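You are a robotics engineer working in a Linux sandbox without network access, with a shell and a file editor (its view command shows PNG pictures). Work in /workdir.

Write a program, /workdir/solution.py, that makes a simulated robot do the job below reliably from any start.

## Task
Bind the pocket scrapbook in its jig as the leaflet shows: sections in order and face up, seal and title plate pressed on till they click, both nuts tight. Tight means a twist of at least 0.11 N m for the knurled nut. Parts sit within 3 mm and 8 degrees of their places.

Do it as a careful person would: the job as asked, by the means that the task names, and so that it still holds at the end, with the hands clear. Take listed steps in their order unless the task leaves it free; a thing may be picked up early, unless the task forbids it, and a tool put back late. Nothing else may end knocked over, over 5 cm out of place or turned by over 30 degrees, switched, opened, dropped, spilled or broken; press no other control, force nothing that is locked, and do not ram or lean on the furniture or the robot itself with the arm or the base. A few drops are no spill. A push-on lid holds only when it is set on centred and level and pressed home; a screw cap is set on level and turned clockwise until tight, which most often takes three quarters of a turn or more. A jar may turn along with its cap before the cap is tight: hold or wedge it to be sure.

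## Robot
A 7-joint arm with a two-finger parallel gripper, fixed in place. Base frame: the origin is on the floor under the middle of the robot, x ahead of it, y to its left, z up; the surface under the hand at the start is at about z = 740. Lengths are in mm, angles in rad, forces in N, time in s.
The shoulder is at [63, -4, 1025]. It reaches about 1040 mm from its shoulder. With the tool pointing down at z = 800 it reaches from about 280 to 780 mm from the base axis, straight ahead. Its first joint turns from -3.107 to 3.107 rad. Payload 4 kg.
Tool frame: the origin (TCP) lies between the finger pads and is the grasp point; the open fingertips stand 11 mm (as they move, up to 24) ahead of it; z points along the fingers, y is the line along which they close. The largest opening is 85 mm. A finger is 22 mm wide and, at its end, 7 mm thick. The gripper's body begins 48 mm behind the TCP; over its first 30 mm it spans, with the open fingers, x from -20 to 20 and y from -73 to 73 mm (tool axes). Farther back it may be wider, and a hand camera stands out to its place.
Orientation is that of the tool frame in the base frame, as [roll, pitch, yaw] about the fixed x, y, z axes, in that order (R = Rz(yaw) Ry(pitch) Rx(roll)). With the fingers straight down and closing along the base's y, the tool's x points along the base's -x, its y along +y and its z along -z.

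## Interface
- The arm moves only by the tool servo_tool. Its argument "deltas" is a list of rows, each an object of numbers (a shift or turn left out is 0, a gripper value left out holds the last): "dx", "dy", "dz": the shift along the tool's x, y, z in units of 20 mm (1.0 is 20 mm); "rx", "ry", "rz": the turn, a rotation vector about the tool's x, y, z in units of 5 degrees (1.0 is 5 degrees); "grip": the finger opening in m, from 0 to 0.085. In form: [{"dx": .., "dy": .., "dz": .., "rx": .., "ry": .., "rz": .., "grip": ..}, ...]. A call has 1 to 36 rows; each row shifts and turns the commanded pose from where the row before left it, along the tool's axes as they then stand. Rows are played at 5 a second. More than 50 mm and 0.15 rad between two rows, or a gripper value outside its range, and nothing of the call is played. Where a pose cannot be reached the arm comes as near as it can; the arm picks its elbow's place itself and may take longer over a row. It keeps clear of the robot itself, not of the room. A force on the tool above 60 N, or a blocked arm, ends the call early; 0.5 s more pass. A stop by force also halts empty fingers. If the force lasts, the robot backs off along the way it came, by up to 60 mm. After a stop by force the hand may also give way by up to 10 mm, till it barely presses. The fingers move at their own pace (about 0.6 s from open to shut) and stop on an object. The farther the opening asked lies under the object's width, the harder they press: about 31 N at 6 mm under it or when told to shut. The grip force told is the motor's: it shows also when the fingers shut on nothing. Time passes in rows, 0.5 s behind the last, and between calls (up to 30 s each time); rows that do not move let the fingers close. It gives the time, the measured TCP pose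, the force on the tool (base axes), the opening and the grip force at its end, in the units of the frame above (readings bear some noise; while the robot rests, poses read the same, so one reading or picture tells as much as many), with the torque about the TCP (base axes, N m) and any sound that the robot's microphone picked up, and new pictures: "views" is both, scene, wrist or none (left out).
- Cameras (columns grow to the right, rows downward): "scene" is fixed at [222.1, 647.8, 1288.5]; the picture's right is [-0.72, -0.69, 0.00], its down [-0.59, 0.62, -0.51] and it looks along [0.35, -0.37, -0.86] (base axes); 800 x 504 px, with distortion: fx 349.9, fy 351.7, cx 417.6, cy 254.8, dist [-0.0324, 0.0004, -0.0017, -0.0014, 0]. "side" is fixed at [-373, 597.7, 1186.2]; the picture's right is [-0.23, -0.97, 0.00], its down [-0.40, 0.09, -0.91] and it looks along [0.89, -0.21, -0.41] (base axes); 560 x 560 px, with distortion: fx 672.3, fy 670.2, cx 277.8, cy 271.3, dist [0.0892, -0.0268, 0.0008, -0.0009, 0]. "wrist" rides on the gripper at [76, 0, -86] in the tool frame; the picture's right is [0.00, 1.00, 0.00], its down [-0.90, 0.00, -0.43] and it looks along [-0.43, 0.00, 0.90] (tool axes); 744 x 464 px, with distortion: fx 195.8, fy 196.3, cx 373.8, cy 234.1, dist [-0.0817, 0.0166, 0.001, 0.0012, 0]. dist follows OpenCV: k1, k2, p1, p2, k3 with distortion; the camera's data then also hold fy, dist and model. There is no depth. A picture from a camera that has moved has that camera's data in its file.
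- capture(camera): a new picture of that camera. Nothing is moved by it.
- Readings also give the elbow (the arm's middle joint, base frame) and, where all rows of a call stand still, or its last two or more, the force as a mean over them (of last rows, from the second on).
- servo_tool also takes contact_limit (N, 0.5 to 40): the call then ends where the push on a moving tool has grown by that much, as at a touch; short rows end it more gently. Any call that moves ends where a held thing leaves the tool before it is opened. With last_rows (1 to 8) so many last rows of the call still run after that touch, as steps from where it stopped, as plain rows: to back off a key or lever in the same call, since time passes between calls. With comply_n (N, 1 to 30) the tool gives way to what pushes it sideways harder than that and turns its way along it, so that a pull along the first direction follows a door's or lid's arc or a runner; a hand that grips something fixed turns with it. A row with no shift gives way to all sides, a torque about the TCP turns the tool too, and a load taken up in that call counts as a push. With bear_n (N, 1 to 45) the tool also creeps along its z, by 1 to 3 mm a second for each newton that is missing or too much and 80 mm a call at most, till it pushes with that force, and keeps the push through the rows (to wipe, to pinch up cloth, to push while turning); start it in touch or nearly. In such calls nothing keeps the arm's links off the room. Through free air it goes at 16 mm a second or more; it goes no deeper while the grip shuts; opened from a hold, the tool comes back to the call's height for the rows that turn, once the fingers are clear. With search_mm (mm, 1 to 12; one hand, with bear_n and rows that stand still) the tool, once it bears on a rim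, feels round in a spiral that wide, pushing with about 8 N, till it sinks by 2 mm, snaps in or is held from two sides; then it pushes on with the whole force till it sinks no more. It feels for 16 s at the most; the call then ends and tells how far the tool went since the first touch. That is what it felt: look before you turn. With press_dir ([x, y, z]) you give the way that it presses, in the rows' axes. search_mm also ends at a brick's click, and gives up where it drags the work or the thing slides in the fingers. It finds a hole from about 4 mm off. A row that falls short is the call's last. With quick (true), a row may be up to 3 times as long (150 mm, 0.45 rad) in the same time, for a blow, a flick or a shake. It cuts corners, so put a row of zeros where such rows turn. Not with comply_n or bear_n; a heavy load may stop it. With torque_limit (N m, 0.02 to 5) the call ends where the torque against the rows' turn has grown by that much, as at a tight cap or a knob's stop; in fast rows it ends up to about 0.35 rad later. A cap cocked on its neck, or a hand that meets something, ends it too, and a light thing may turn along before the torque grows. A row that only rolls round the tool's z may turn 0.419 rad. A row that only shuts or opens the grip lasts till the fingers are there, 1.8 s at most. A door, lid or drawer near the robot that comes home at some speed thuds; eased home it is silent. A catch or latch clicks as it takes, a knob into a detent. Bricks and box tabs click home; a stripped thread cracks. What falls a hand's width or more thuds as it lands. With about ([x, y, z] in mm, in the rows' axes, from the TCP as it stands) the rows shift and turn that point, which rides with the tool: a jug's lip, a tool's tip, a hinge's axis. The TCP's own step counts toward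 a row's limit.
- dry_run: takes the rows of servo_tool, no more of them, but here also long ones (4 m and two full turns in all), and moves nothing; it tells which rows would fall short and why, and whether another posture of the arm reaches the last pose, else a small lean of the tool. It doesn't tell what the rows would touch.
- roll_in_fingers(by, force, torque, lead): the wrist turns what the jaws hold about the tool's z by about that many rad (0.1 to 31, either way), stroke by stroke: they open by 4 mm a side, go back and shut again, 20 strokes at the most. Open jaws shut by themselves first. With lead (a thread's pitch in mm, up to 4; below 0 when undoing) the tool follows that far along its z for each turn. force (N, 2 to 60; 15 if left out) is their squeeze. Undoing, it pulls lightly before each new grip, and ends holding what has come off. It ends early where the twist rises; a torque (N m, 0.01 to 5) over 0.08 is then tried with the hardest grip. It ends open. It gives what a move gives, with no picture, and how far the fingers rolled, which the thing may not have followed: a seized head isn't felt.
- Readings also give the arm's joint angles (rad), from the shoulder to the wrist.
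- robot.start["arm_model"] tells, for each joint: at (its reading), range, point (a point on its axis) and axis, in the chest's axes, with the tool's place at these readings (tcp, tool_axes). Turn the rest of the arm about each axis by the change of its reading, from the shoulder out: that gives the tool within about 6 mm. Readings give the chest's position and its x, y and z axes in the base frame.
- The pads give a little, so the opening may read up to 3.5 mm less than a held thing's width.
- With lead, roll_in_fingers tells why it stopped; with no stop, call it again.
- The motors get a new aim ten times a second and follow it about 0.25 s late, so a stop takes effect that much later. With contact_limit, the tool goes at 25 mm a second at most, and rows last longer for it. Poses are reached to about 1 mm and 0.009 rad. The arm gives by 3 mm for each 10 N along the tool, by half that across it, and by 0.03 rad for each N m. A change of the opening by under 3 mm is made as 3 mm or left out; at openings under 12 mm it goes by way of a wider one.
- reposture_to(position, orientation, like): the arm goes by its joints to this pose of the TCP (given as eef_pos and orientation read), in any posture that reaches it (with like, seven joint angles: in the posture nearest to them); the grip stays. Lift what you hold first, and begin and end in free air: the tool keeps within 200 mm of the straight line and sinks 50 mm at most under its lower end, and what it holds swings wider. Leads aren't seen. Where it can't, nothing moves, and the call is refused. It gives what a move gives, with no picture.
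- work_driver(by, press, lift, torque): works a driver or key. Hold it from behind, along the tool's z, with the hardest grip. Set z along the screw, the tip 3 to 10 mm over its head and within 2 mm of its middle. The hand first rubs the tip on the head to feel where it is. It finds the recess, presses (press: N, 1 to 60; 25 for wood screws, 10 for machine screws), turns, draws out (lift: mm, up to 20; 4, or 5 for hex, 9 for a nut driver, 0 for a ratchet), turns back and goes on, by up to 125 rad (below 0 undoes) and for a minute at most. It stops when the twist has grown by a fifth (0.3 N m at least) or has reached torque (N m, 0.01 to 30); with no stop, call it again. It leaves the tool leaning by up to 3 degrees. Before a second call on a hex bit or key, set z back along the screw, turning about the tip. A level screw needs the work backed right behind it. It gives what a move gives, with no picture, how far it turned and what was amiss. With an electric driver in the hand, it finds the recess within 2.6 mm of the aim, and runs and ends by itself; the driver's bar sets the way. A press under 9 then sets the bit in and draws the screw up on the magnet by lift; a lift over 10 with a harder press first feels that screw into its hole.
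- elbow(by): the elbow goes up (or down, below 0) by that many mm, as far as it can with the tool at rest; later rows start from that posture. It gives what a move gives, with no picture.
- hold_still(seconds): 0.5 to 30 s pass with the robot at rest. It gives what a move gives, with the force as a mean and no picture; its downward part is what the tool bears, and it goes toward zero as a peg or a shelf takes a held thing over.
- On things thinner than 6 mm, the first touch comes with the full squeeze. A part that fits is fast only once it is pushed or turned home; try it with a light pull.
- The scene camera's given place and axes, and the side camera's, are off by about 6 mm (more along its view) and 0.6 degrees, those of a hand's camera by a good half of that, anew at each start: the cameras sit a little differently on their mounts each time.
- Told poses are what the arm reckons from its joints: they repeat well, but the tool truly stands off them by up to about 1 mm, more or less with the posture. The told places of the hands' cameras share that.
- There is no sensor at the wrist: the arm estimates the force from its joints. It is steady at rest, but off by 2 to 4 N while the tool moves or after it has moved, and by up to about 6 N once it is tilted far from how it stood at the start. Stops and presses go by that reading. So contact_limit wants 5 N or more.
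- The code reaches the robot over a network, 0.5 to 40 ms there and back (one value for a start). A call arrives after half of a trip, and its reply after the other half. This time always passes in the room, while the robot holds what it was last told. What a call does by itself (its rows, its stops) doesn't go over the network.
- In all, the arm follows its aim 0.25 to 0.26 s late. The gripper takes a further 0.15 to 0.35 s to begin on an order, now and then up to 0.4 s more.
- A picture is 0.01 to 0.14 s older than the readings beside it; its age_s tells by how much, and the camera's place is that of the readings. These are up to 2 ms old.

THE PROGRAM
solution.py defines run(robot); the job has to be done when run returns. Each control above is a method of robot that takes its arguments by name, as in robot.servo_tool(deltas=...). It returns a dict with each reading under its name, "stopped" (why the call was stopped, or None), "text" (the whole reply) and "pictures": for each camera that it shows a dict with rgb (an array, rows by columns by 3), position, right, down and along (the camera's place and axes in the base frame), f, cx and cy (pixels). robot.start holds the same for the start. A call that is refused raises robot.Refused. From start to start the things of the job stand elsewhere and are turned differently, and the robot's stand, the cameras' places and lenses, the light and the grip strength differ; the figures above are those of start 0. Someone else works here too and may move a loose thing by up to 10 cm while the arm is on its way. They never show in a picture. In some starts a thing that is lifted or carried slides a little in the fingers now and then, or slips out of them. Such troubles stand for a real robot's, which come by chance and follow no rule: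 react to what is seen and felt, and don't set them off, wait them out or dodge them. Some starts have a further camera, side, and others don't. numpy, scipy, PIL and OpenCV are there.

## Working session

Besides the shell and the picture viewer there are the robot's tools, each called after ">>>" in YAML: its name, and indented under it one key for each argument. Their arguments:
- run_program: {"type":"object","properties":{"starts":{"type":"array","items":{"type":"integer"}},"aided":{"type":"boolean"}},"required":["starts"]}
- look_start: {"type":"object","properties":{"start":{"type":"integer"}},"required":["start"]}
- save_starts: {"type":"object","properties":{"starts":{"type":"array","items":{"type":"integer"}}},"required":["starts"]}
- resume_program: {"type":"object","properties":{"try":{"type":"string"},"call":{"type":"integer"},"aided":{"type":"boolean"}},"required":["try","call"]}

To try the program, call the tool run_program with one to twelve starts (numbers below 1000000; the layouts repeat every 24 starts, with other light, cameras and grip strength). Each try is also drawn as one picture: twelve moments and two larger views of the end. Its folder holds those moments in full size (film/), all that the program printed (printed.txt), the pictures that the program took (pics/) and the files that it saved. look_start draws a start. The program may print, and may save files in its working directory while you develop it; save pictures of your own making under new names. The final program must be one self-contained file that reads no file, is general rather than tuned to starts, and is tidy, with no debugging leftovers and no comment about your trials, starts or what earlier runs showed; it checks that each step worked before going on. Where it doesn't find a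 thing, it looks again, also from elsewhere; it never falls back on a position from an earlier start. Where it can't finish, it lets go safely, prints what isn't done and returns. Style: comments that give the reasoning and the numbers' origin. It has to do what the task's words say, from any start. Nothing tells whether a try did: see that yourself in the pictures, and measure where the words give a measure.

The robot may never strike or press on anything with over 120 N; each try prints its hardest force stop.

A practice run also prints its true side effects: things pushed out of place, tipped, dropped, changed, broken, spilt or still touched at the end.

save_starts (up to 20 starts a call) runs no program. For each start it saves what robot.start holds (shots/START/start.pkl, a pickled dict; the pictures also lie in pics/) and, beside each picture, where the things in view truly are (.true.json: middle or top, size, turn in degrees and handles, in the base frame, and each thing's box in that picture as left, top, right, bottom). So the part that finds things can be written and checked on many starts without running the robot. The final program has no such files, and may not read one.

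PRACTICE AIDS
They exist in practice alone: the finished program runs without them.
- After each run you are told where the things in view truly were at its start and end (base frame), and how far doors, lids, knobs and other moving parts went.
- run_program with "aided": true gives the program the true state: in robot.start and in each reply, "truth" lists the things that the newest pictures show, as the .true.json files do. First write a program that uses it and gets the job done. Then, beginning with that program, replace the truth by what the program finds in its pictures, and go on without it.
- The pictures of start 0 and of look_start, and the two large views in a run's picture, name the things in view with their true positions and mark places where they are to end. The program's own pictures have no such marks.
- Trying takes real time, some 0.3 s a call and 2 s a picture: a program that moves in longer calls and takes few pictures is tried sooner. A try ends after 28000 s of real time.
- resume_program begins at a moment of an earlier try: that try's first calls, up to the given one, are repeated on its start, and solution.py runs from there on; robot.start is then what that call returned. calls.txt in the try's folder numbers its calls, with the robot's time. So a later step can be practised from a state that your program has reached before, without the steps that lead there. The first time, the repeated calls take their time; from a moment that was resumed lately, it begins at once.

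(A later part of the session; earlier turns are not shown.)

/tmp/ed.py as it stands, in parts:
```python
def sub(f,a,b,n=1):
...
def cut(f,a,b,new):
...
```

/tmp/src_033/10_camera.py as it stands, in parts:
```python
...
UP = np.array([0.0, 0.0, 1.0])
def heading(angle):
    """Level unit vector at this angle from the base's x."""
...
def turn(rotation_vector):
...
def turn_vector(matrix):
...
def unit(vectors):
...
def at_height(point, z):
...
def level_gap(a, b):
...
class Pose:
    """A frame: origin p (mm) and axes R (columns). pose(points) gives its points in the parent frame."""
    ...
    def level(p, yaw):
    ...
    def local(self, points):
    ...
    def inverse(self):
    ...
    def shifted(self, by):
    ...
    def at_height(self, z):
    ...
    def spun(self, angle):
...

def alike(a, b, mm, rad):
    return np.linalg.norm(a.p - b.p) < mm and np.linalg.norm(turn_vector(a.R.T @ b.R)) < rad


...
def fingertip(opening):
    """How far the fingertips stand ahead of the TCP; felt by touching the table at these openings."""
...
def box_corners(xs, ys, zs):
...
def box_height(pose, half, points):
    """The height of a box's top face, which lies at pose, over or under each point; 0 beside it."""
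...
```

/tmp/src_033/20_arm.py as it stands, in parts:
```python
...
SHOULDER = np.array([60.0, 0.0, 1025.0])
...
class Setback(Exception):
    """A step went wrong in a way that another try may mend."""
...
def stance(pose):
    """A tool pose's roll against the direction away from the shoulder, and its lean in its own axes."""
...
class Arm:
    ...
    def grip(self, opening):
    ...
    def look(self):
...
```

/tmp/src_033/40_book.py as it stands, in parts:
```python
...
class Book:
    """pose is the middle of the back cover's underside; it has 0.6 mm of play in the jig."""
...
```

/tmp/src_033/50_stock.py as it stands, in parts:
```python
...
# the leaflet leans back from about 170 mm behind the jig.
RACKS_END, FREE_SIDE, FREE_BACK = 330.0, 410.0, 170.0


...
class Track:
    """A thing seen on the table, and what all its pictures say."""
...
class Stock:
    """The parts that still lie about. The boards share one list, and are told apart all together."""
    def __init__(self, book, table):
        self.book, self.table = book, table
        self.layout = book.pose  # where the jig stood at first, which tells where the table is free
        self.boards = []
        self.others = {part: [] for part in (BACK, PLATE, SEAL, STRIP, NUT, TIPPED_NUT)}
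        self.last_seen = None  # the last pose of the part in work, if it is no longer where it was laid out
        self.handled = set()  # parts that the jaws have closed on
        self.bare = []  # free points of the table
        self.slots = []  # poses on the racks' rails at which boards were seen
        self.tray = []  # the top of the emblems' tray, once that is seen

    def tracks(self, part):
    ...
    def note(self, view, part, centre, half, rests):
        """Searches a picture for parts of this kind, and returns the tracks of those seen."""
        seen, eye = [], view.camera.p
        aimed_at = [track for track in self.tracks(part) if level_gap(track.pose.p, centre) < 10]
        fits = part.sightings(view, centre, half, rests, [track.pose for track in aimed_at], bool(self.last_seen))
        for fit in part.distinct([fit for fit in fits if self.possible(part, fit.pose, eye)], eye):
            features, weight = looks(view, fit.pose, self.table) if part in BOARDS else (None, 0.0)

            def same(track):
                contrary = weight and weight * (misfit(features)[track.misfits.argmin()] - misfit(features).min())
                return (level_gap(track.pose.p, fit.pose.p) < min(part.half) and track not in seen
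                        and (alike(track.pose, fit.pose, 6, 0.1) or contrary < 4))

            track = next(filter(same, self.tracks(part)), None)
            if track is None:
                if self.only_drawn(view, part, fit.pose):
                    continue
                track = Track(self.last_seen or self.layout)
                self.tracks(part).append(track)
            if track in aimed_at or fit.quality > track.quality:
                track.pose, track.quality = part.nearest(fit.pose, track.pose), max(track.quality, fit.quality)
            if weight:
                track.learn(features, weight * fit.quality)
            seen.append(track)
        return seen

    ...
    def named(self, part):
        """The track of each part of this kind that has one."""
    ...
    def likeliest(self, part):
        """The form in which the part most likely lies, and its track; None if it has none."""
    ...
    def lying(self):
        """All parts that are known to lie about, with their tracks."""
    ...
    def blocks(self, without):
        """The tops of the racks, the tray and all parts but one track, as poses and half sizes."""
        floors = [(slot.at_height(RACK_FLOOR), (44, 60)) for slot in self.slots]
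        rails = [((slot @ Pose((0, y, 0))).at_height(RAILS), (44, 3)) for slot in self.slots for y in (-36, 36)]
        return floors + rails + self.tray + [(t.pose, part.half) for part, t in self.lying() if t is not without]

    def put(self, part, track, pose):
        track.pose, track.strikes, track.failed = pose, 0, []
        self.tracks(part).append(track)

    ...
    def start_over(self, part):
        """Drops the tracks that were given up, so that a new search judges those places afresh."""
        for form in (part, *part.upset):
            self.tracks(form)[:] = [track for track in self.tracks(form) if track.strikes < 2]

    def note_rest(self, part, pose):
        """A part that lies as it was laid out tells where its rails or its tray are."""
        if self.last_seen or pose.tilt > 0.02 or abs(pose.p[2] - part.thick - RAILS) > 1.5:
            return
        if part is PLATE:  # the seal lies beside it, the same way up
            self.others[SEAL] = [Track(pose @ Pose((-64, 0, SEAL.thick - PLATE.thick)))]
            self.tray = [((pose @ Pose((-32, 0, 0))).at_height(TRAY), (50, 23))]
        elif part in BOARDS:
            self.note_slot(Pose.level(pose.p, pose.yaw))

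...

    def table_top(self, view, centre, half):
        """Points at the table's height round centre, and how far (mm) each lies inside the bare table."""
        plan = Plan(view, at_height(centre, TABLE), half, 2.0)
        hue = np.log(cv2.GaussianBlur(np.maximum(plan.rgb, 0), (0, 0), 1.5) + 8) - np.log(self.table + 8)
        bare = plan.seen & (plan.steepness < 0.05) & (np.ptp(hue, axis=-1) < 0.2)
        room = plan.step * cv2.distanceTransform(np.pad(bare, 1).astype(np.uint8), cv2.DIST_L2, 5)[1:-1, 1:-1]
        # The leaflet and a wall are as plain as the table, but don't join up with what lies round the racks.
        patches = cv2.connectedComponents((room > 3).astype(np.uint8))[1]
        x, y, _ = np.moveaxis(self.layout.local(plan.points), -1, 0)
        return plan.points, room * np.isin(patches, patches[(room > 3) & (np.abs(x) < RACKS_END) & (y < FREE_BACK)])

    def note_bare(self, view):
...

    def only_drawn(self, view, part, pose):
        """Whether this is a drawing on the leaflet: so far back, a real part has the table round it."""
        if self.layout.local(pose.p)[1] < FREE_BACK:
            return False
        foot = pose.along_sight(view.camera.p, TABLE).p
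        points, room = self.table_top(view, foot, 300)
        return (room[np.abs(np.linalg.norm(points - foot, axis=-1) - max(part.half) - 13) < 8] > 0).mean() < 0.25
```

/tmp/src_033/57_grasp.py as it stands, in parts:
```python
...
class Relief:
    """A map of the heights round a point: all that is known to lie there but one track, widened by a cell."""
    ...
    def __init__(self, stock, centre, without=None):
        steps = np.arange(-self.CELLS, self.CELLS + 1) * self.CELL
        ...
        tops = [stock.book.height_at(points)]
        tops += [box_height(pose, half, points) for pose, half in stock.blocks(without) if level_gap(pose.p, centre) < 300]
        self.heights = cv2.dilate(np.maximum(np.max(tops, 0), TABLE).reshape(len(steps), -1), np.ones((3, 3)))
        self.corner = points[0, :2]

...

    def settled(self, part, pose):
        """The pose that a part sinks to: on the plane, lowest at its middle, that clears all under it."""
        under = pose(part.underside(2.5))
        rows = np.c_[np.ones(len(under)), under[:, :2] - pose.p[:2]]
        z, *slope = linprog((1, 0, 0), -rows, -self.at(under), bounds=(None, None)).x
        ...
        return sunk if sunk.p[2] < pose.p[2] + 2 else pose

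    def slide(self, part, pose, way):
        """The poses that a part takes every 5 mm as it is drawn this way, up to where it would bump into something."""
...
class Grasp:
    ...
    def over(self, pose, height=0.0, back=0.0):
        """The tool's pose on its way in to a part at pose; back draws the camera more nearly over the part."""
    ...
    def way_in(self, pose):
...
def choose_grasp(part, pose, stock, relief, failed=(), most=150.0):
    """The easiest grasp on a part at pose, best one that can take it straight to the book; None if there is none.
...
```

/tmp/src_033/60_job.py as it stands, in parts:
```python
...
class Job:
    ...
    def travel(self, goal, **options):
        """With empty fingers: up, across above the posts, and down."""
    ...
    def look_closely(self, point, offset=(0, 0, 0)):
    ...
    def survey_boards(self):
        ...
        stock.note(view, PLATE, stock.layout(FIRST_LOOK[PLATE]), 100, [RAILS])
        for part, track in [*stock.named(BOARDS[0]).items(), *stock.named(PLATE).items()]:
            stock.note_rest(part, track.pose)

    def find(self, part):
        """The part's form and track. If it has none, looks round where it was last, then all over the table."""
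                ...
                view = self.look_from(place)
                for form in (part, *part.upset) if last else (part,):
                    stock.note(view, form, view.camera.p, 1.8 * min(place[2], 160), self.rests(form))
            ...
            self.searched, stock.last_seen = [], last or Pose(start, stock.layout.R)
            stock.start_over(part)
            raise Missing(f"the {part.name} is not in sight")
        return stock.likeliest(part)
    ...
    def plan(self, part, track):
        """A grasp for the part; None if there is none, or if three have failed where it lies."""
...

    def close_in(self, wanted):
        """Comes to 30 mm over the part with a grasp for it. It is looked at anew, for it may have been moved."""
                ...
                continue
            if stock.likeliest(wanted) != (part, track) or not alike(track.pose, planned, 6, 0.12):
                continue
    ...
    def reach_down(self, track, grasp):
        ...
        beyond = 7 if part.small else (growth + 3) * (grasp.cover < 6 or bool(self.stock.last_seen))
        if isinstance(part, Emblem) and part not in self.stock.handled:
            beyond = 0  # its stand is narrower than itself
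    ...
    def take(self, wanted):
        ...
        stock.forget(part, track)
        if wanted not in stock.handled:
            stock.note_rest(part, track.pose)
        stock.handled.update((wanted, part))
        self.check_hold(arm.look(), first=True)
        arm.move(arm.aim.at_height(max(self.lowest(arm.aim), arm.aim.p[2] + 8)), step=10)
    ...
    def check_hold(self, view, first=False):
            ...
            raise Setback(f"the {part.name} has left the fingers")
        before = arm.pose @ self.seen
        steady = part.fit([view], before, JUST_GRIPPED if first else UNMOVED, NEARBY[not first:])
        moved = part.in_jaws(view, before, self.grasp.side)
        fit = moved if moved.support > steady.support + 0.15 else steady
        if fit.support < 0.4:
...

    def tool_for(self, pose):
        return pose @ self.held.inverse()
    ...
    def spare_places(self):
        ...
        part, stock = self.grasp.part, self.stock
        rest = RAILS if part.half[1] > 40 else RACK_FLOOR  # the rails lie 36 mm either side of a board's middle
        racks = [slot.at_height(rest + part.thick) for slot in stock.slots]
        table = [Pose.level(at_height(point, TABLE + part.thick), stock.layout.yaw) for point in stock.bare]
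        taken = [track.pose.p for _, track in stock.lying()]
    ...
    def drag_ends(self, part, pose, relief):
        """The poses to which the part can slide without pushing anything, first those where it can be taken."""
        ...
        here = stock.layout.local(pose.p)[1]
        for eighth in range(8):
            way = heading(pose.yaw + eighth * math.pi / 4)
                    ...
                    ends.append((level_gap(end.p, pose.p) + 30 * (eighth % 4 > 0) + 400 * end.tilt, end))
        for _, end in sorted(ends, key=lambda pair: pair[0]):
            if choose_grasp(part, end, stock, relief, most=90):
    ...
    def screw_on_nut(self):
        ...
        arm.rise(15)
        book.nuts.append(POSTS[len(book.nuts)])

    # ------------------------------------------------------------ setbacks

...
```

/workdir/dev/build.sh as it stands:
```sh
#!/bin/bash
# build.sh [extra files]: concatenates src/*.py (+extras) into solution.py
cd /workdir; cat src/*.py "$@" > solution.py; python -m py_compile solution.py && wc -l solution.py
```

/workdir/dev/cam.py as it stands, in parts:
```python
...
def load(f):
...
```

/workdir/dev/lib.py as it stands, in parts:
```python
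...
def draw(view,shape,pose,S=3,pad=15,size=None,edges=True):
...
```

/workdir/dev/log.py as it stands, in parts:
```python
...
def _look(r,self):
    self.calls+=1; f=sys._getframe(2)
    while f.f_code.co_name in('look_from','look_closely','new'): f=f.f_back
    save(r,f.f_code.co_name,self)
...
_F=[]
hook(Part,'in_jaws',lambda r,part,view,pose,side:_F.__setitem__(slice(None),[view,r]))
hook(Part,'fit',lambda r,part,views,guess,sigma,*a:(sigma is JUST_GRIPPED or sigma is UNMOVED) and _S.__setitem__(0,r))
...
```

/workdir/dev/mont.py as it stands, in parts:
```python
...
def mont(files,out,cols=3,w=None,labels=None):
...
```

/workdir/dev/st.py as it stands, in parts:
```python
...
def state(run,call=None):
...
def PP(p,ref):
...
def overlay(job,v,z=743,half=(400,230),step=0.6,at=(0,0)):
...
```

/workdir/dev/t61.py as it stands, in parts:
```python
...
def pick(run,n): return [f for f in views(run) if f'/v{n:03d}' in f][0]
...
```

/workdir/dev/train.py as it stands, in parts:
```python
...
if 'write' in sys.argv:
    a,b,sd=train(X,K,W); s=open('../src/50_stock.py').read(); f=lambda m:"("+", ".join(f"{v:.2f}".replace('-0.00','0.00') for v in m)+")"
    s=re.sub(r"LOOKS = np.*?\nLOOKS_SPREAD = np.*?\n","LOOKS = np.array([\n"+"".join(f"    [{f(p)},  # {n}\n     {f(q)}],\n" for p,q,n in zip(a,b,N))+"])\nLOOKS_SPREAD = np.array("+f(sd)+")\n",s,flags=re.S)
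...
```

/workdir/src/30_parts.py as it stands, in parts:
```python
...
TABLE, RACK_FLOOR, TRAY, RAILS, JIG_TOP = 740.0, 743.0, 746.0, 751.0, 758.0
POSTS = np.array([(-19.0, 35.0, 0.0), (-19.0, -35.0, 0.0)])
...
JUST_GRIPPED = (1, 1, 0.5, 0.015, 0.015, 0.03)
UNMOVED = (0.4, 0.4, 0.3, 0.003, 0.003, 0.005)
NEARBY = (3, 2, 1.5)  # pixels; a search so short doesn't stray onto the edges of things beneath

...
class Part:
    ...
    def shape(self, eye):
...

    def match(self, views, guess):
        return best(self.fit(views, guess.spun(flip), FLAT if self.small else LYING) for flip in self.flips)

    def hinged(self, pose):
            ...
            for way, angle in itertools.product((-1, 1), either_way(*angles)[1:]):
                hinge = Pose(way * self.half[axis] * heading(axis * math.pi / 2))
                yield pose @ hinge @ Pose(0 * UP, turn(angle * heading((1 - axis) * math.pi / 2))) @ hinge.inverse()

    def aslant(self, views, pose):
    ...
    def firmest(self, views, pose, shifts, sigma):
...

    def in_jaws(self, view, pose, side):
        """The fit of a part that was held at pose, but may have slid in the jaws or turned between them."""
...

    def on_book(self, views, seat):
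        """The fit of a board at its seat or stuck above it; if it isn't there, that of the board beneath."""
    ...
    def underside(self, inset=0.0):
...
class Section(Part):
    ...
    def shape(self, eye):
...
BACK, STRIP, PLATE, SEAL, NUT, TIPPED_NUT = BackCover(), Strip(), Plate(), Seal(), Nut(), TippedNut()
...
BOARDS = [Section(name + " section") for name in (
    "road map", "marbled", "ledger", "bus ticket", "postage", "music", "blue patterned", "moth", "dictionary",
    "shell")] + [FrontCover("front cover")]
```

```bash
cd /workdir && python - <<'E'
import sys; sys.path.insert(0,'/tmp')
from ed import *
sub('10_camera.py','''def alike(a, b, mm, rad):''','''def swing(point, rotation_vector):
    """The motion that turns things about a point."""
    return Pose(point, turn(rotation_vector)) @ Pose(-point)


def alike(a, b, mm, rad):''')
sub('30_parts.py','''                hinge = Pose(way * self.half[axis] * heading(axis * math.pi / 2))
                yield pose @ hinge @ Pose(0 * UP, turn(angle * heading((1 - axis) * math.pi / 2))) @ hinge.inverse()
''','''                edge = way * self.half[axis] * heading(axis * math.pi / 2)
                yield pose @ swing(edge, angle * heading((1 - axis) * math.pi / 2))
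''')
cut('30_parts.py','    def in_jaws(self, view, pose, side):','    def on_book(','''    def slips(self, side, pads):
        """How it may move in jaws that hold it at pads: down, along them, or round the line between them."""
        along, across = heading(side), heading(side + math.pi / 2)
        slips = [Pose(mm * UP) for mm in (0, -3, -6, 3)]
        if self.small:
            return slips
        return slips + [Pose(mm * along) for mm in (-8, -4, 4, 8)] + [swing(pads, a * across) for a in SWINGS]

    def in_jaws(self, view, pose, side, pads):
        """The fit of a part that was held at pose, but may have moved in the jaws."""
        along = np.abs(heading(side)[:2])
        sigma = (0.3, 0.3, 1.5, 0.005, 0.005, 0.02) if self.small else (*(1 + 2 * along), 1, *(0.05 - 0.035 * along), 0.03)
        return self.firmest([view], pose, self.slips(side, pads), sigma)

''')
sub('30_parts.py','''NEARBY = (3, 2, 1.5)''','''SWINGS = (-0.14, -0.07, 0.07, 0.14)  # rad; each step moves a board's end by what a nearby search takes in
NEARBY = (3, 2, 1.5)''')
sub('30_parts.py','''    def match(self, views, guess):
        # A tilt swings the posts''','''    def slips(self, side, pads):
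        """Either round post may also slide along its pad by itself."""
        return super().slips(side, pads) + [swing(post, angle * UP) for post in POSTS for angle in SWINGS]

    def match(self, views, guess):
        # A tilt swings the posts''')
sub('60_job.py','''        moved = part.in_jaws(view, before, self.grasp.side)
''','''        pads = self.seen.local((0, 0, fingertip(part.width) - 8))
        moved = part.in_jaws(view, before, self.grasp.side, pads)
''')
E
sed -i 's/lambda r,part,view,pose,side:_F/lambda r,part,view,pose,side,pads:_F/' dev/log.py
cd dev; cat > t94.py <<'E'
from t61 import *
def recs(run,kind='held'):
    return [r for r in map(json.loads,open(f'/workdir/runs/{run}/data.jsonl')) if r['kind']==kind]
ims=[]
for run,side,n in (('033_start173',math.pi,6),('033_start178',math.pi,4),('033_start179',math.pi,4)):
    R=[r for r in recs(run) if r['part']=='back cover'][:n]
    v0=lv(f"/workdir/runs/{run}/{R[0]['view']}",None); seen=v0.tool.inverse()@Pose(R[0]['p'],R[0]['R']); seen0=seen
    for r in R[1:]:
        v=lv(f"/workdir/runs/{run}/{r['view']}",None); before=v.tool@seen
        st=BACK.fit([v],before,UNMOVED,NEARBY[1:]); mv=BACK.in_jaws(v,before,side,seen.local((0,0,fingertip(74.8)-8)))
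        def D(f): d=(v.tool@seen0).inverse()@f.pose; return f"{d.p} {np.degrees(turn_vector(d.R))} {f.support:.2f}"
        print(run,r['view'],'steady',D(st),'moved',D(mv))
        if r is R[1]: ims+= [draw(v,BACK.shape,before,size=(600,400)),draw(v,BACK.shape,mv.pose,size=(600,400))]
        fit=mv if mv.support>st.support+.15 else st
        if fit is mv or not alike(fit.pose,before,1,.02): seen=v.tool.inverse()@fit.pose
cv2.imwrite('/workdir/view/a.png',mont(ims,2) if False else np.vstack([np.hstack([cv2.copyMakeBorder(i,0,410-i.shape[0],0,610-i.shape[1],0) for i in ims[k:k+2]]) for k in range(0,len(ims),2)]))
E
python t94.py
```

```text
033_start173 v016_offer steady [1.04 0.93 0.15] [-0.04  0.   -0.07] 0.73 moved [ 1.38  1.37 -0.58] [ 0.37 -0.2   0.17] 0.79
033_start173 v017_offer steady [ 1.35  0.92 -0.1 ] [-0.04  0.07 -0.05] 0.81 moved [ 1.56  0.93 -0.68] [-0.13 -0.17 -0.08] 0.83
033_start173 v018_offer steady [1.46 1.46 0.07] [-0.04  0.06 -0.18] 0.82 moved [0.88 1.55 1.87] [-0.4   2.2  -0.41] 0.83
033_start173 v019_offer steady [1.62 0.81 0.19] [ 0.03  0.02 -0.3 ] 0.81 moved [1.6  0.88 0.31] [ 0.43  0.23 -0.22] 0.81
033_start173 v020_offer steady [1.83 1.07 0.32] [ 0.01  0.01 -0.29] 0.84 moved [1.4  1.08 1.78] [ 0.18  1.67 -0.36] 0.85
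033_start178 v015_offer steady [-0.48  0.72 -0.21] [-0.07  0.02 -0.01] 0.28 moved [-7.06 -2.62  3.03] [-0.35  4.87 -7.44] 0.70
033_start178 v016_offer steady [-7.12 -2.67  3.09] [-0.29  4.88 -7.4 ] 0.69 moved [-2.95 -4.81 -1.23] [-0.58  3.01 -7.62] 0.86
033_start178 v017_offer steady [-2.97 -4.88 -1.42] [-0.55  3.02 -7.62] 0.87 moved [-2.88 -4.87 -1.52] [-0.57  2.98 -7.62] 0.88
033_start179 v015_offer steady [-1.32  0.51 -0.46] [-0.02 -0.06  0.06] 0.88 moved [-1.21  0.54 -0.68] [ 0.04 -0.31  0.15] 0.89
033_start179 v016_offer steady [-1.63  0.56 -0.49] [ 0.01 -0.09  0.11] 0.85 moved [-1.64  0.62 -0.49] [ 0.19 -0.16  0.25] 0.85
033_start179 v017_offer steady [-1.42  0.5  -0.51] [ 0.03 -0.09  0.02] 0.85 moved [-1.32  0.58 -0.66] [ 0.25 -0.28  0.16] 0.85
```

View /workdir/view/a.png

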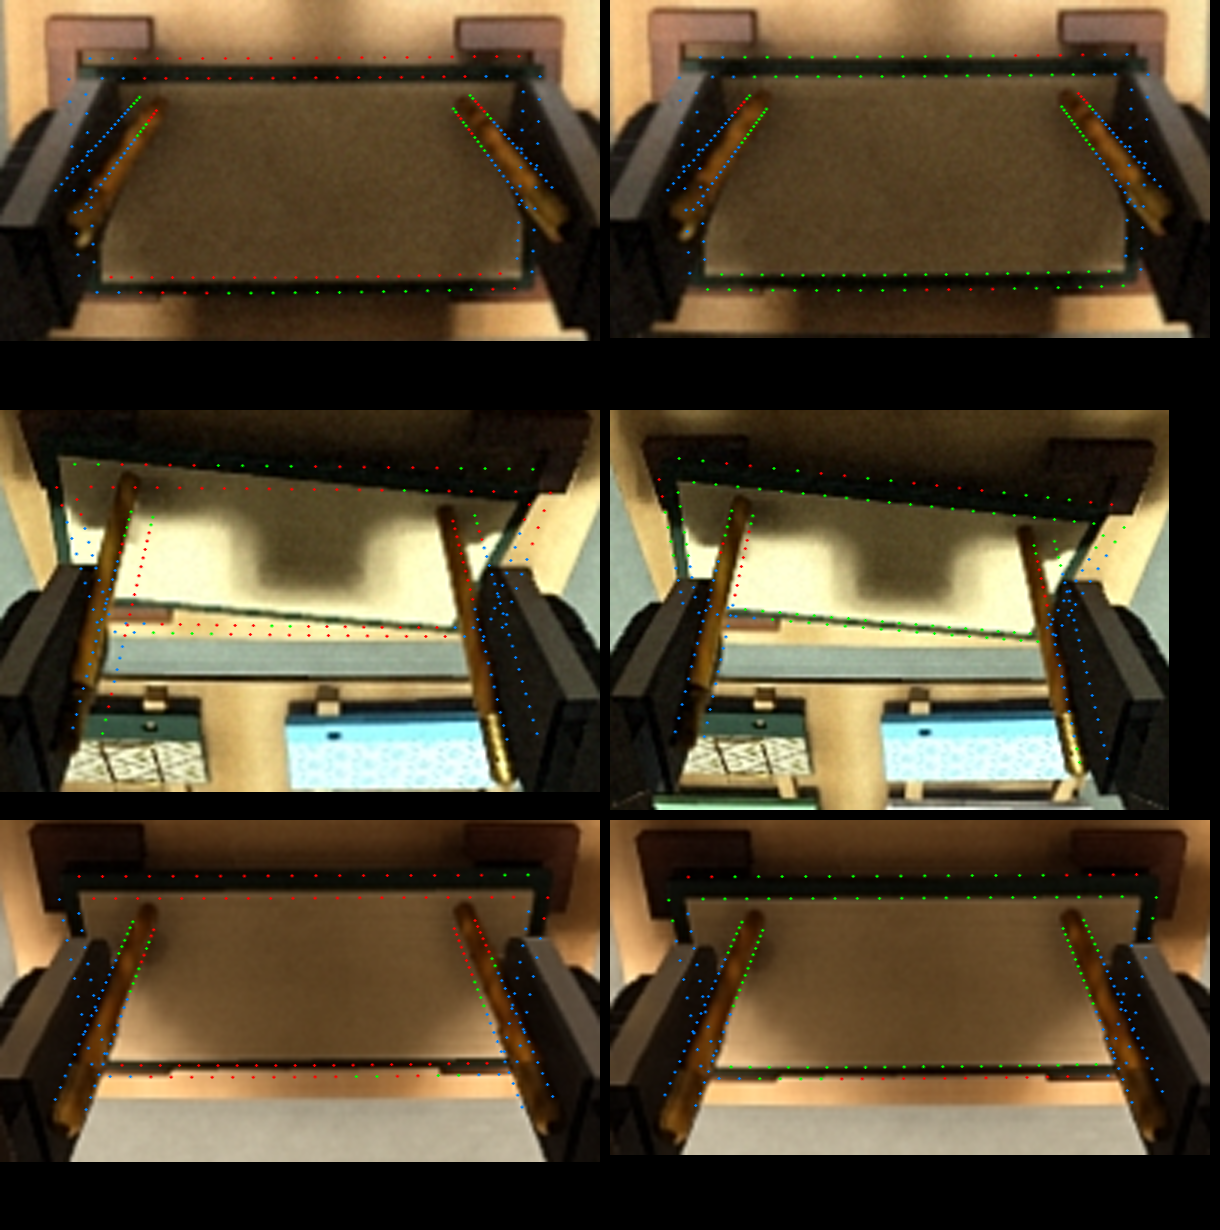

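```bash
cd /workdir && python - <<'E'
import sys; sys.path.insert(0,'/tmp')
from ed import *
cut('60_job.py','        before = arm.pose @ self.seen\n','    def tool_for(','''        before, pads = arm.pose @ self.seen, self.seen.local((0, 0, fingertip(part.width) - 8))
        fit = steady = part.fit([view], before, JUST_GRIPPED if first else UNMOVED, NEARBY[not first:])
        for gain in (0.15, 0.05):  # the second search goes on from where the first ended
            moved = part.in_jaws(view, before if fit is steady else fit.pose, self.grasp.side, pads)
            if moved.support < fit.support + gain:
                break
            fit = moved
        if fit.support < 0.4:
            if part.small:  # the fingers shade it, and it can't be far off while they hold it
                return False
            raise Setback(f"the {part.name} sits askew in the fingers")
        seen = arm.pose.inverse() @ fit.pose
        # The camera sees a held part from the side. A small one was better seen from above, before the grip.
        if fit is not steady or (not part.small and (first or not alike(fit.pose, before, 1.0, 0.02))):
            self.held, self.seen = seen @ self.seen.inverse() @ self.held, seen
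        elif first:
            self.seen = seen
        return not alike(fit.pose, before, 1.5, 0.03)

''')
# racks
sub('50_stock.py','''RACKS_END, FREE_SIDE, FREE_BACK = 330.0, 410.0, 170.0
''','''RACKS_END, FREE_SIDE, FREE_FRONT, FREE_BACK = 330.0, 410.0, -185.0, 170.0
RACK_SLOTS = box_corners((-88, 0, 88), (-70, 70), (0,))  # each row lies on two rails, 39 mm off its middle
''')
sub('50_stock.py','''        self.handled = set()  # parts that the jaws have closed on
''','''        self.disturbed = set()  # parts that the jaws have closed on, or that were sought in vain
''')
sub('50_stock.py','''        self.slots = []  # poses on the racks' rails at which boards were seen
''','''        self.racks = []
''')
cut('50_stock.py','        floors = [(slot.at_height','    def put(','''        floors = [(rack.at_height(RACK_FLOOR), (122, 123)) for rack in self.racks]
        rails = [(rack.at_height(RAILS) @ Pose((0, y, 0)), (120, 4)) for rack in self.racks for y in (-109, -31, 31, 109)]
        return floors + rails + self.tray + [(t.pose, part.half) for part, t in self.lying() if t is not without]

''')
cut('50_stock.py','    def note_rest(','    def table_top(','''    def note_tray(self, plate):
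        """A title plate that lies as it was laid out tells where the tray is. The seal is on it, the same way up."""
        if not self.last_seen and abs(plate.p[2] - PLATE.thick - RAILS) < 1.5:
            self.others[SEAL] = [Track(plate @ Pose((-64, 0, SEAL.thick - PLATE.thick)))]
            self.tray = [((plate @ Pose((-32, 0, 0))).at_height(TRAY), (50, 23))]

    def note_racks(self):
        """Each of the two racks stands where its slots suit the most boards."""
        points, self.racks = np.array([track.pose.p for track in self.named(BOARDS[0]).values()]), []
        while len(points) >= 3:
            racks = [Pose.level(point, self.layout.yaw + yaw) @ Pose(-slot)
                     for point, slot, yaw in itertools.product(points, RACK_SLOTS, np.arange(-0.5, 0.5, 0.01))]
            gaps = np.array([np.linalg.norm((rack(RACK_SLOTS)[:, None] - points)[..., :2], axis=-1).min(0) for rack in racks])
            chosen = np.minimum(gaps, 8).sum(1).argmin()
            if (gaps[chosen] < 8).sum() < 3:
                return
            self.racks.append(racks[chosen])
            points = points[gaps[chosen] >= 8]

''')
sub('50_stock.py','''        # The leaflet and a wall are as plain as the table, but don't join up with what lies round the racks.
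''','''        # The leaflet, a wall and the floor are as plain as the table, but don't join up with what lies round the racks.
''')
sub('50_stock.py','''        return plan.points, room * np.isin(patches, patches[(room > 3) & (np.abs(x) < RACKS_END) & (y < FREE_BACK)])
''','''        round_racks = (room > 3) & (np.abs(x) < RACKS_END) & (FREE_FRONT + 35 < y) & (y < FREE_BACK)
        return plan.points, room * np.isin(patches, patches[round_racks])
''')
sub('50_stock.py','''    def only_drawn(self, view, part, pose):
        """Whether this is a drawing on the leaflet: so far back, a real part has the table round it."""
        if self.layout.local(pose.p)[1] < FREE_BACK:
''','''    def off_table(self, view, part, pose):
        """Whether this is on the leaflet or beyond the table's edge: so far out, a real part has the table round it."""
        if FREE_FRONT < self.layout.local(pose.p)[1] < FREE_BACK:
''')
sub('50_stock.py','self.only_drawn(','self.off_table(')
sub('60_job.py','''        for part, track in [*stock.named(BOARDS[0]).items(), *stock.named(PLATE).items()]:
            stock.note_rest(part, track.pose)
''','''        stock.note_racks()
        for track in stock.named(PLATE).values():
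            stock.note_tray(track.pose)
''')
sub('60_job.py','''        if wanted not in stock.handled:
            stock.note_rest(part, track.pose)
        stock.handled.update((wanted, part))
''','''        if part is PLATE and part not in stock.disturbed:
            stock.note_tray(track.pose)
        stock.disturbed.add(wanted)
''')
sub('60_job.py','part not in self.stock.handled','part not in self.stock.disturbed')
sub('60_job.py','(part, *part.upset) if last else (part,):','(part, *part.upset) if part in stock.disturbed else (part,):')
sub('60_job.py','''            stock.start_over(part)
''','''            stock.start_over(part)
''')
sub('50_stock.py','''        for form in (part, *part.upset):
            self.tracks(form)[:]''','''        self.disturbed.add(part)
        for form in (part, *part.upset):
            self.tracks(form)[:]''')
sub('60_job.py','''        book.nuts.append(POSTS[len(book.nuts)])
''','''        book.nuts.append(POSTS[len(book.nuts)])
        stock.disturbed.discard(NUT)
''')
sub('60_job.py','''  # the rails lie 36 mm either side of a board's middle
        racks = [slot.at_height(rest + part.thick) for slot in stock.slots]
''','''  # a shorter part fits between a row's rails
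        racks = [rack.at_height(rest + part.thick) @ Pose(slot) for rack in stock.racks for slot in RACK_SLOTS]
''')
cut('60_job.py','    def close_in(self, wanted):','            if stock.likeliest(wanted) != (part, track) or not alike','''    def glimpse(self, part, track, grasp):
        """A picture from the start of the grasp's way in, if that bears the track out. Otherwise it counts against it."""
        stock, planned, view = self.stock, track.pose, None
        try:
            if grasp:
                self.travel(grasp.way_in(planned)[0], grip=grasp.opening)
            picture = self.arm.look() if grasp else self.look_closely(planned.p)
            if track in stock.note(picture, part, planned.p, 130, [planned.p[2] - part.thick]):
                view = picture
        finally:  # also where the hand didn't get there
            if view is None:
                track.strikes += 2
                track.failed += [(grasp.over(planned), grasp.opening)] if grasp else []
                stock.last_seen = stock.last_seen or planned
        return view

    def close_in(self, wanted):
        """Comes to 30 mm over the part with a grasp for it. It is looked at anew, for it may have been moved."""
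        arm, stock = self.arm, self.stock
        for _ in range(12):
            part, track = self.find(wanted)
            planned, grasp = track.pose, self.plan(part, track)
            views = [self.glimpse(part, track, grasp)]
            if views[0] is None:
                continue
''')
# drag insets
sub('57_grasp.py','''    def settled(self, part, pose):
        """The pose that a part sinks to: on the plane, lowest at its middle, that clears all under it."""
        under = pose(part.underside(2.5))
''','''    def settled(self, part, pose, inset):
        """The pose that a part sinks to: on the plane, lowest at its middle, that clears all under it but its rim."""
        under = pose(part.underside(inset))
''')
cut('57_grasp.py','    def slide(self, part, pose, way):','            bumps =','''    def slide(self, part, pose, way, inset):
        """The poses that a part takes every 5 mm as it is drawn this way, up to where it would bump into something."""
        pose = self.settled(part, pose, inset)
        for _ in range(30):
            under, after = pose(part.underside(inset)), self.settled(part, pose.shifted(5 * way), inset)
''')
sub('57_grasp.py','''        tops += [box_height(pose, half, points) for pose, half in stock.blocks(without) if level_gap(pose.p, centre) < 300]
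''','''        tops += [box_height(pose, half, points) for pose, half in stock.blocks(without)
                 if level_gap(pose.p, centre) < 260 + max(half)]
''')
cut('60_job.py','        for eighth in range(8):','        for _, end in sorted(ends','''        # As a last resort a board may brush along an edge, which guides it.
        for eighth, (inset, cost) in itertools.product(range(8), ((2.5, 0), (0.3 * min(part.half), 200))):
            way = heading(pose.yaw + eighth * math.pi / 4)
            if any(alike(pose, start, 10, 0.2) and way @ unit(tried) > 0.9 for start, tried in self.dragged):
                continue
            for end in list(relief.slide(part, pose, way, inset))[4::5]:
                if min(here - 15, -110) < stock.layout.local(end.p)[1] < max(here + 15, 130):  # well on the table
                    ends.append((cost + level_gap(end.p, pose.p) + 30 * (eighth % 4 > 0) + 400 * end.tilt, end))
''')
E
grep -n "settled\|\.slide(\|handled\|\.slots\|note_rest\|only_drawn" src/*.py dev/log.py dev/drop.py; sed -i "s/'look_from','look_closely','new'/'look_from','look_closely','new'/" dev/log.py; bash dev/build.sh dev/log.py; sed -n '/def drag_ends/,/def drag(/p' src/60_job.py
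```

```text
src/57_grasp.py:48:    def settled(self, part, pose, inset):
src/57_grasp.py:59:        pose = self.settled(part, pose, inset)
src/57_grasp.py:61:            under, after = pose(part.underside(inset)), self.settled(part, pose.shifted(5 * way), inset)
src/60_job.py:392:            for end in list(relief.slide(part, pose, way, inset))[4::5]:
2475 solution.py
    def drag_ends(self, part, pose, relief):
        """The poses to which the part can slide without pushing anything, first those where it can be taken."""
        stock, ends, others = self.stock, [], []
        here = stock.layout.local(pose.p)[1]
        # As a last resort a board may brush along an edge, which guides it.
        for eighth, (inset, cost) in itertools.product(range(8), ((2.5, 0), (0.3 * min(part.half), 200))):
            way = heading(pose.yaw + eighth * math.pi / 4)
            if any(alike(pose, start, 10, 0.2) and way @ unit(tried) > 0.9 for start, tried in self.dragged):
                continue
            for end in list(relief.slide(part, pose, way, inset))[4::5]:
                if min(here - 15, -110) < stock.layout.local(end.p)[1] < max(here + 15, 130):  # well on the table
                    ends.append((cost + level_gap(end.p, pose.p) + 30 * (eighth % 4 > 0) + 400 * end.tilt, end))
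        for _, end in sorted(ends, key=lambda pair: pair[0]):
            if choose_grasp(part, end, stock, relief, most=90):
                yield end
            else:
                others.append(end)
        yield from sorted(others, key=lambda end: 400 * end.tilt + level_gap(end.p, SHOULDER) / 4)

    def drag(self, part, track):
```

```bash
cd /workdir/dev && cat > t95.py <<'E'
from st import *
out=[]
for s in range(24):
    T=json.load(open(glob.glob(f'/workdir/shots/{s}/pics/*scene.true.json')[0])); T=T if isinstance(T,list) else T.get('things',T)
    T={t['name']:t for t in T}; jig=[t for n,t in T.items() if 'jig' in n][0]
    jp=Pose.level(at_height(jig['centre'],758),math.radians(jig['yaw']))
    if jp.local(SHOULDER)[1]>0: jp=jp.spun(math.pi)
    st=Stock(Book(jp),None); tr={n:Track(Pose.level(np.array(t['centre'])+np.random.randn(3),0)) for n,t in T.items() if 'section' in n or 'front' in n}
    st.named=lambda p:tr; t0=time.time(); st.note_racks(); out.append((s,len(tr),[PP(r,jp) for r in st.racks],round(time.time()-t0,1)))
for o in out: print(*o)
E
python t95.py; tail -40 ../runs/033_start186/log.txt | cut -c1-160 | grep -E "==|DRAG|note|SETBACK" | tail -8; grep -n "== thread shell" ../runs/033_start186/log.txt; grep -m3 DRAG ../runs/033_start186/log.txt
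```

```text
0 11 ['(195.8,-60.6,752.6 y2.9 t0.0)', '(-240.6,-56.1,753.8 y-2.3 t0.0)'] 0.2
1 11 ['(211.4,-37.3,754.4 y1.7 t0.0)', '(-210.3,-19.4,752.6 y-5.2 t0.0)'] 0.2
2 11 ['(222.4,8.0,753.1 y15.5 t0.0)', '(-257.3,-58.8,753.6 y-7.4 t0.0)'] 0.2
3 11 ['(220.0,-41.0,751.7 y-11.5 t0.0)', '(-205.7,26.6,754.6 y4.6 t0.0)'] 0.2
4 11 ['(238.3,0.2,754.0 y-2.3 t0.0)', '(-210.9,-20.0,753.8 y-8.0 t0.0)'] 0.2
5 11 ['(227.6,-46.6,752.6 y-5.7 t0.0)', '(-272.9,9.2,753.1 y1.1 t0.0)'] 0.2
6 11 ['(199.9,-56.6,752.5 y-4.0 t0.0)', '(-227.0,-52.2,750.8 y-16.6 t0.0)'] 0.2
7 11 ['(237.8,-102.0,752.7 y-2.3 t0.0)', '(-236.0,-42.1,752.2 y-10.3 t0.0)'] 0.2
8 11 ['(213.6,-12.8,752.6 y6.3 t0.0)', '(-229.3,-43.3,754.9 y-6.9 t0.0)'] 0.2
9 11 ['(258.2,-58.1,753.6 y-9.7 t0.0)', '(-223.6,-21.4,753.4 y-2.3 t0.0)'] 0.2
10 11 ['(219.7,-18.4,752.5 y1.1 t0.0)', '(-213.7,-49.7,751.3 y0.0 t0.0)'] 0.2
11 11 ['(262.8,-44.3,752.9 y12.0 t0.0)', '(-195.8,-109.1,753.9 y2.9 t0.0)'] 0.2
12 11 ['(264.0,22.0,754.1 y-2.3 t0.0)', '(-256.5,-71.5,753.0 y-4.0 t0.0)'] 0.2
13 11 ['(233.0,-26.1,752.3 y8.0 t0.0)', '(-206.5,-65.5,756.5 y-4.6 t0.0)'] 0.2
14 11 ['(209.0,-45.2,753.7 y-2.9 t0.0)', '(-209.1,-66.1,753.6 y1.1 t0.0)'] 0.2
15 11 ['(249.0,-27.6,754.3 y-7.4 t0.0)', '(-215.0,-33.0,751.0 y3.4 t0.0)'] 0.2
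16 11 ['(198.3,-72.4,752.3 y2.3 t0.0)', '(-239.2,-26.9,753.5 y-1.1 t0.0)'] 0.2
17 11 ['(239.8,-58.6,753.7 y2.3 t0.0)', '(-210.2,-49.9,754.4 y-1.1 t0.0)'] 0.2
18 11 ['(213.9,-22.3,752.7 y8.0 t0.0)', '(-243.0,27.0,752.1 y-5.2 t0.0)'] 0.2
19 11 ['(218.7,-100.5,752.9 y-15.5 t0.0)', '(-261.4,13.2,752.6 y-10.9 t0.0)'] 0.2
20 11 ['(223.4,-58.7,752.0 y13.8 t0.0)', '(-261.4,-39.9,752.6 y2.9 t0.0)'] 0.2
21 11 ['(231.3,-65.2,752.3 y1.1 t0.0)', '(-207.6,-49.7,753.3 y7.4 t0.0)'] 0.3
22 11 ['(192.0,-85.8,753.7 y0.0 t0.0)', '(-207.5,-42.1,753.2 y3.4 t0.0)'] 0.2
23 11 ['(251.7,-25.5,753.1 y-6.3 t0.0)', '(-215.4,-54.5,753.0 y-6.3 t0.0)'] 0.2
[933 c475 v180]   note shell section [('(-86.5,50.0,744.0 y-0.8 t0.1)', 0.92)]
[937 c477 v181]  DRAG shell section (-86.5,49.8,744.4 y-0.9 t0.0)
[940 c479 v182]   note shell section [('(-86.3,49.6,744.5 y-0.8 t0.2)', 0.95), ('(-68.2,0.9,813.9 y-179.9 t0.5)', 0.64)]
[951 c481 v183]   note shell section [('(-86.3,49.6,744.5 y-0.8 t0.2)', 0.95), ('(137.7,-100.8,755.9 y8.6 t1.1)', 0.83), ('(-3.3,5.6,811.6 y-0.2 t7.1)', 0.72)]
[962 c483 v184]   note shell section [('(-86.3,49.6,744.5 y-0.8 t0.2)', 0.95)]
[979 c485 v185]   note shell section [('(137.7,-100.8,755.9 y8.6 t1.1)', 0.83), ('(-86.3,49.6,744.5 y-0.8 t0.2)', 0.95)]
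[998 c487 v186]   note shell section [('(-86.1,49.3,744.8 y-1.1 t0.6)', 0.95), ('(-4.8,1.6,806.2 y2.0 t1.5)', 0.86), ('(-62.4,33.7,808.1 y-179.4 t2.6)', 0.58), 
[1014 c489 v187]   note shell section [('(-86.1,49.3,744.8 y-1.1 t0.6)', 0.95), ('(-4.8,1.6,806.2 y2.0 t1.5)', 0.86), ('(-52.2,-0.7,783.0 y-179.3 t0.8)', 0.57)]
169:[424 c326 v116] == thread shell section cpu 52
[494 c371 v129]  DRAG shell section (-86.5,49.7,744.7 y-0.9 t0.0)
[502 c375 v131]  DRAG shell section (-86.4,49.9,744.4 y-0.8 t0.0)
[511 c379 v133]  DRAG shell section (-86.4,49.5,744.6 y-0.9 t0.0)
```

```bash
cd /workdir && sed -i 's/np.arange(-0.5, 0.5, 0.01)/np.arange(-0.9, 0.9, 0.01)/' src/50_stock.py && cd dev && cat > t96.py <<'E'
from st import *
run='033_start186'
j0=state(run,120); print(len(j0.stock.boards), j0.book.layers)
fs=sorted(glob.glob(f'/workdir/runs/{run}/state*.pkl'),key=lambda f:int(f.split('state')[-1][:-4])); j0=state(run,int(fs[3].split('state')[-1][:-4]))
j0.stock.note_racks(); job=state(run,326); st=job.stock; st.racks=j0.stock.racks; st.disturbed=set(); print([PP(r,st.layout) for r in st.racks])
part=BOARDS[9]; tr=st.named(part)[part]; tr.pose=(st.layout@Pose.level((-86.5,49.7,0),math.radians(-.9))).at_height(744.4); job.dragged=[]
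rel=Relief(st,tr.pose.p,tr); t0=time.time(); g=choose_grasp(part,tr.pose,st,rel); print(g and (g.cover,g.opening,g.side,stance(g.tool)),time.time()-t0)
t0=time.time(); print([PP(e,st.layout) for e in itertools.islice(job.drag_ends(part,tr.pose,rel),4)],time.time()-t0)
v=lv(pick(run,128),None); cv2.imwrite('/workdir/view/a.png',np.vstack([overlay(job,v,743,(250,130),.6,(-130,20)),overlay(job,v,751,(250,130),.6,(-130,20))]))
E
python t96.py
```

```text
16 [<lib.BackCover object at 0x7f3e82ba3e00>, <lib.Section object at 0x7f3e82440830>]
['(213.0,-20.1,755.5 y8.0 t0.0)', '(-244.2,25.0,755.7 y-5.2 t0.0)']
None 0.419954776763916
['(-85.7,99.7,744.4 y-0.9 t0.0)', '(-85.3,124.7,744.4 y-0.9 t0.0)', '(-88.1,-50.3,744.4 y-0.9 t0.0)', '(-87.7,-25.3,744.4 y-0.9 t0.0)'] 4.849925994873047
```

View /workdir/view/a.png

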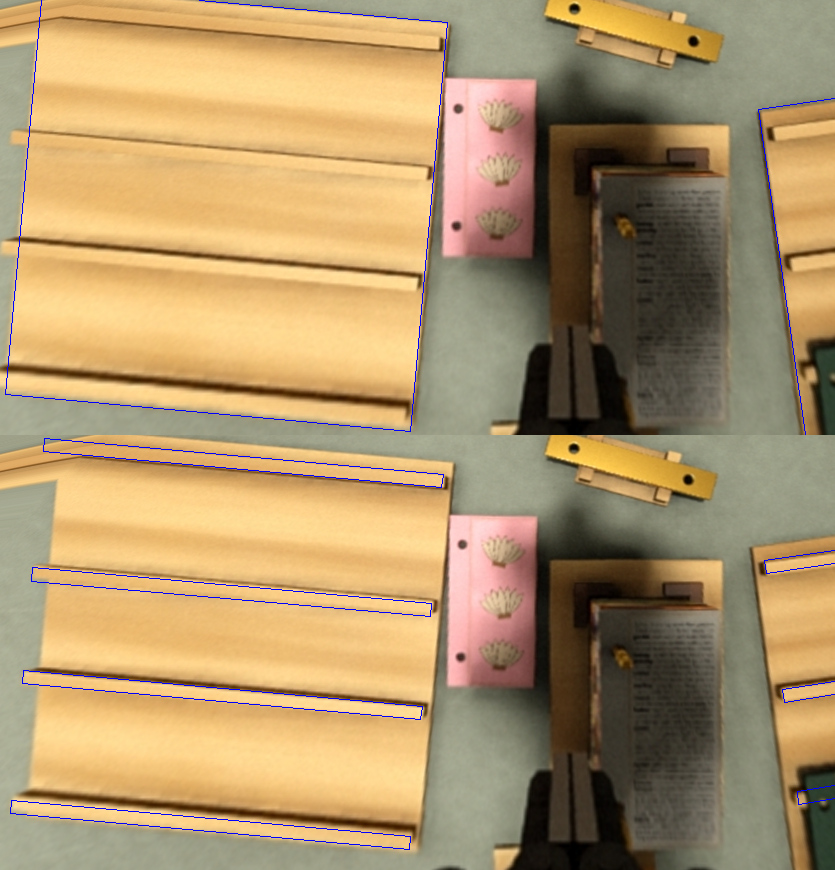

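```bash
cd /workdir && bash dev/build.sh dev/log.py
```

```text
2475 solution.py
```

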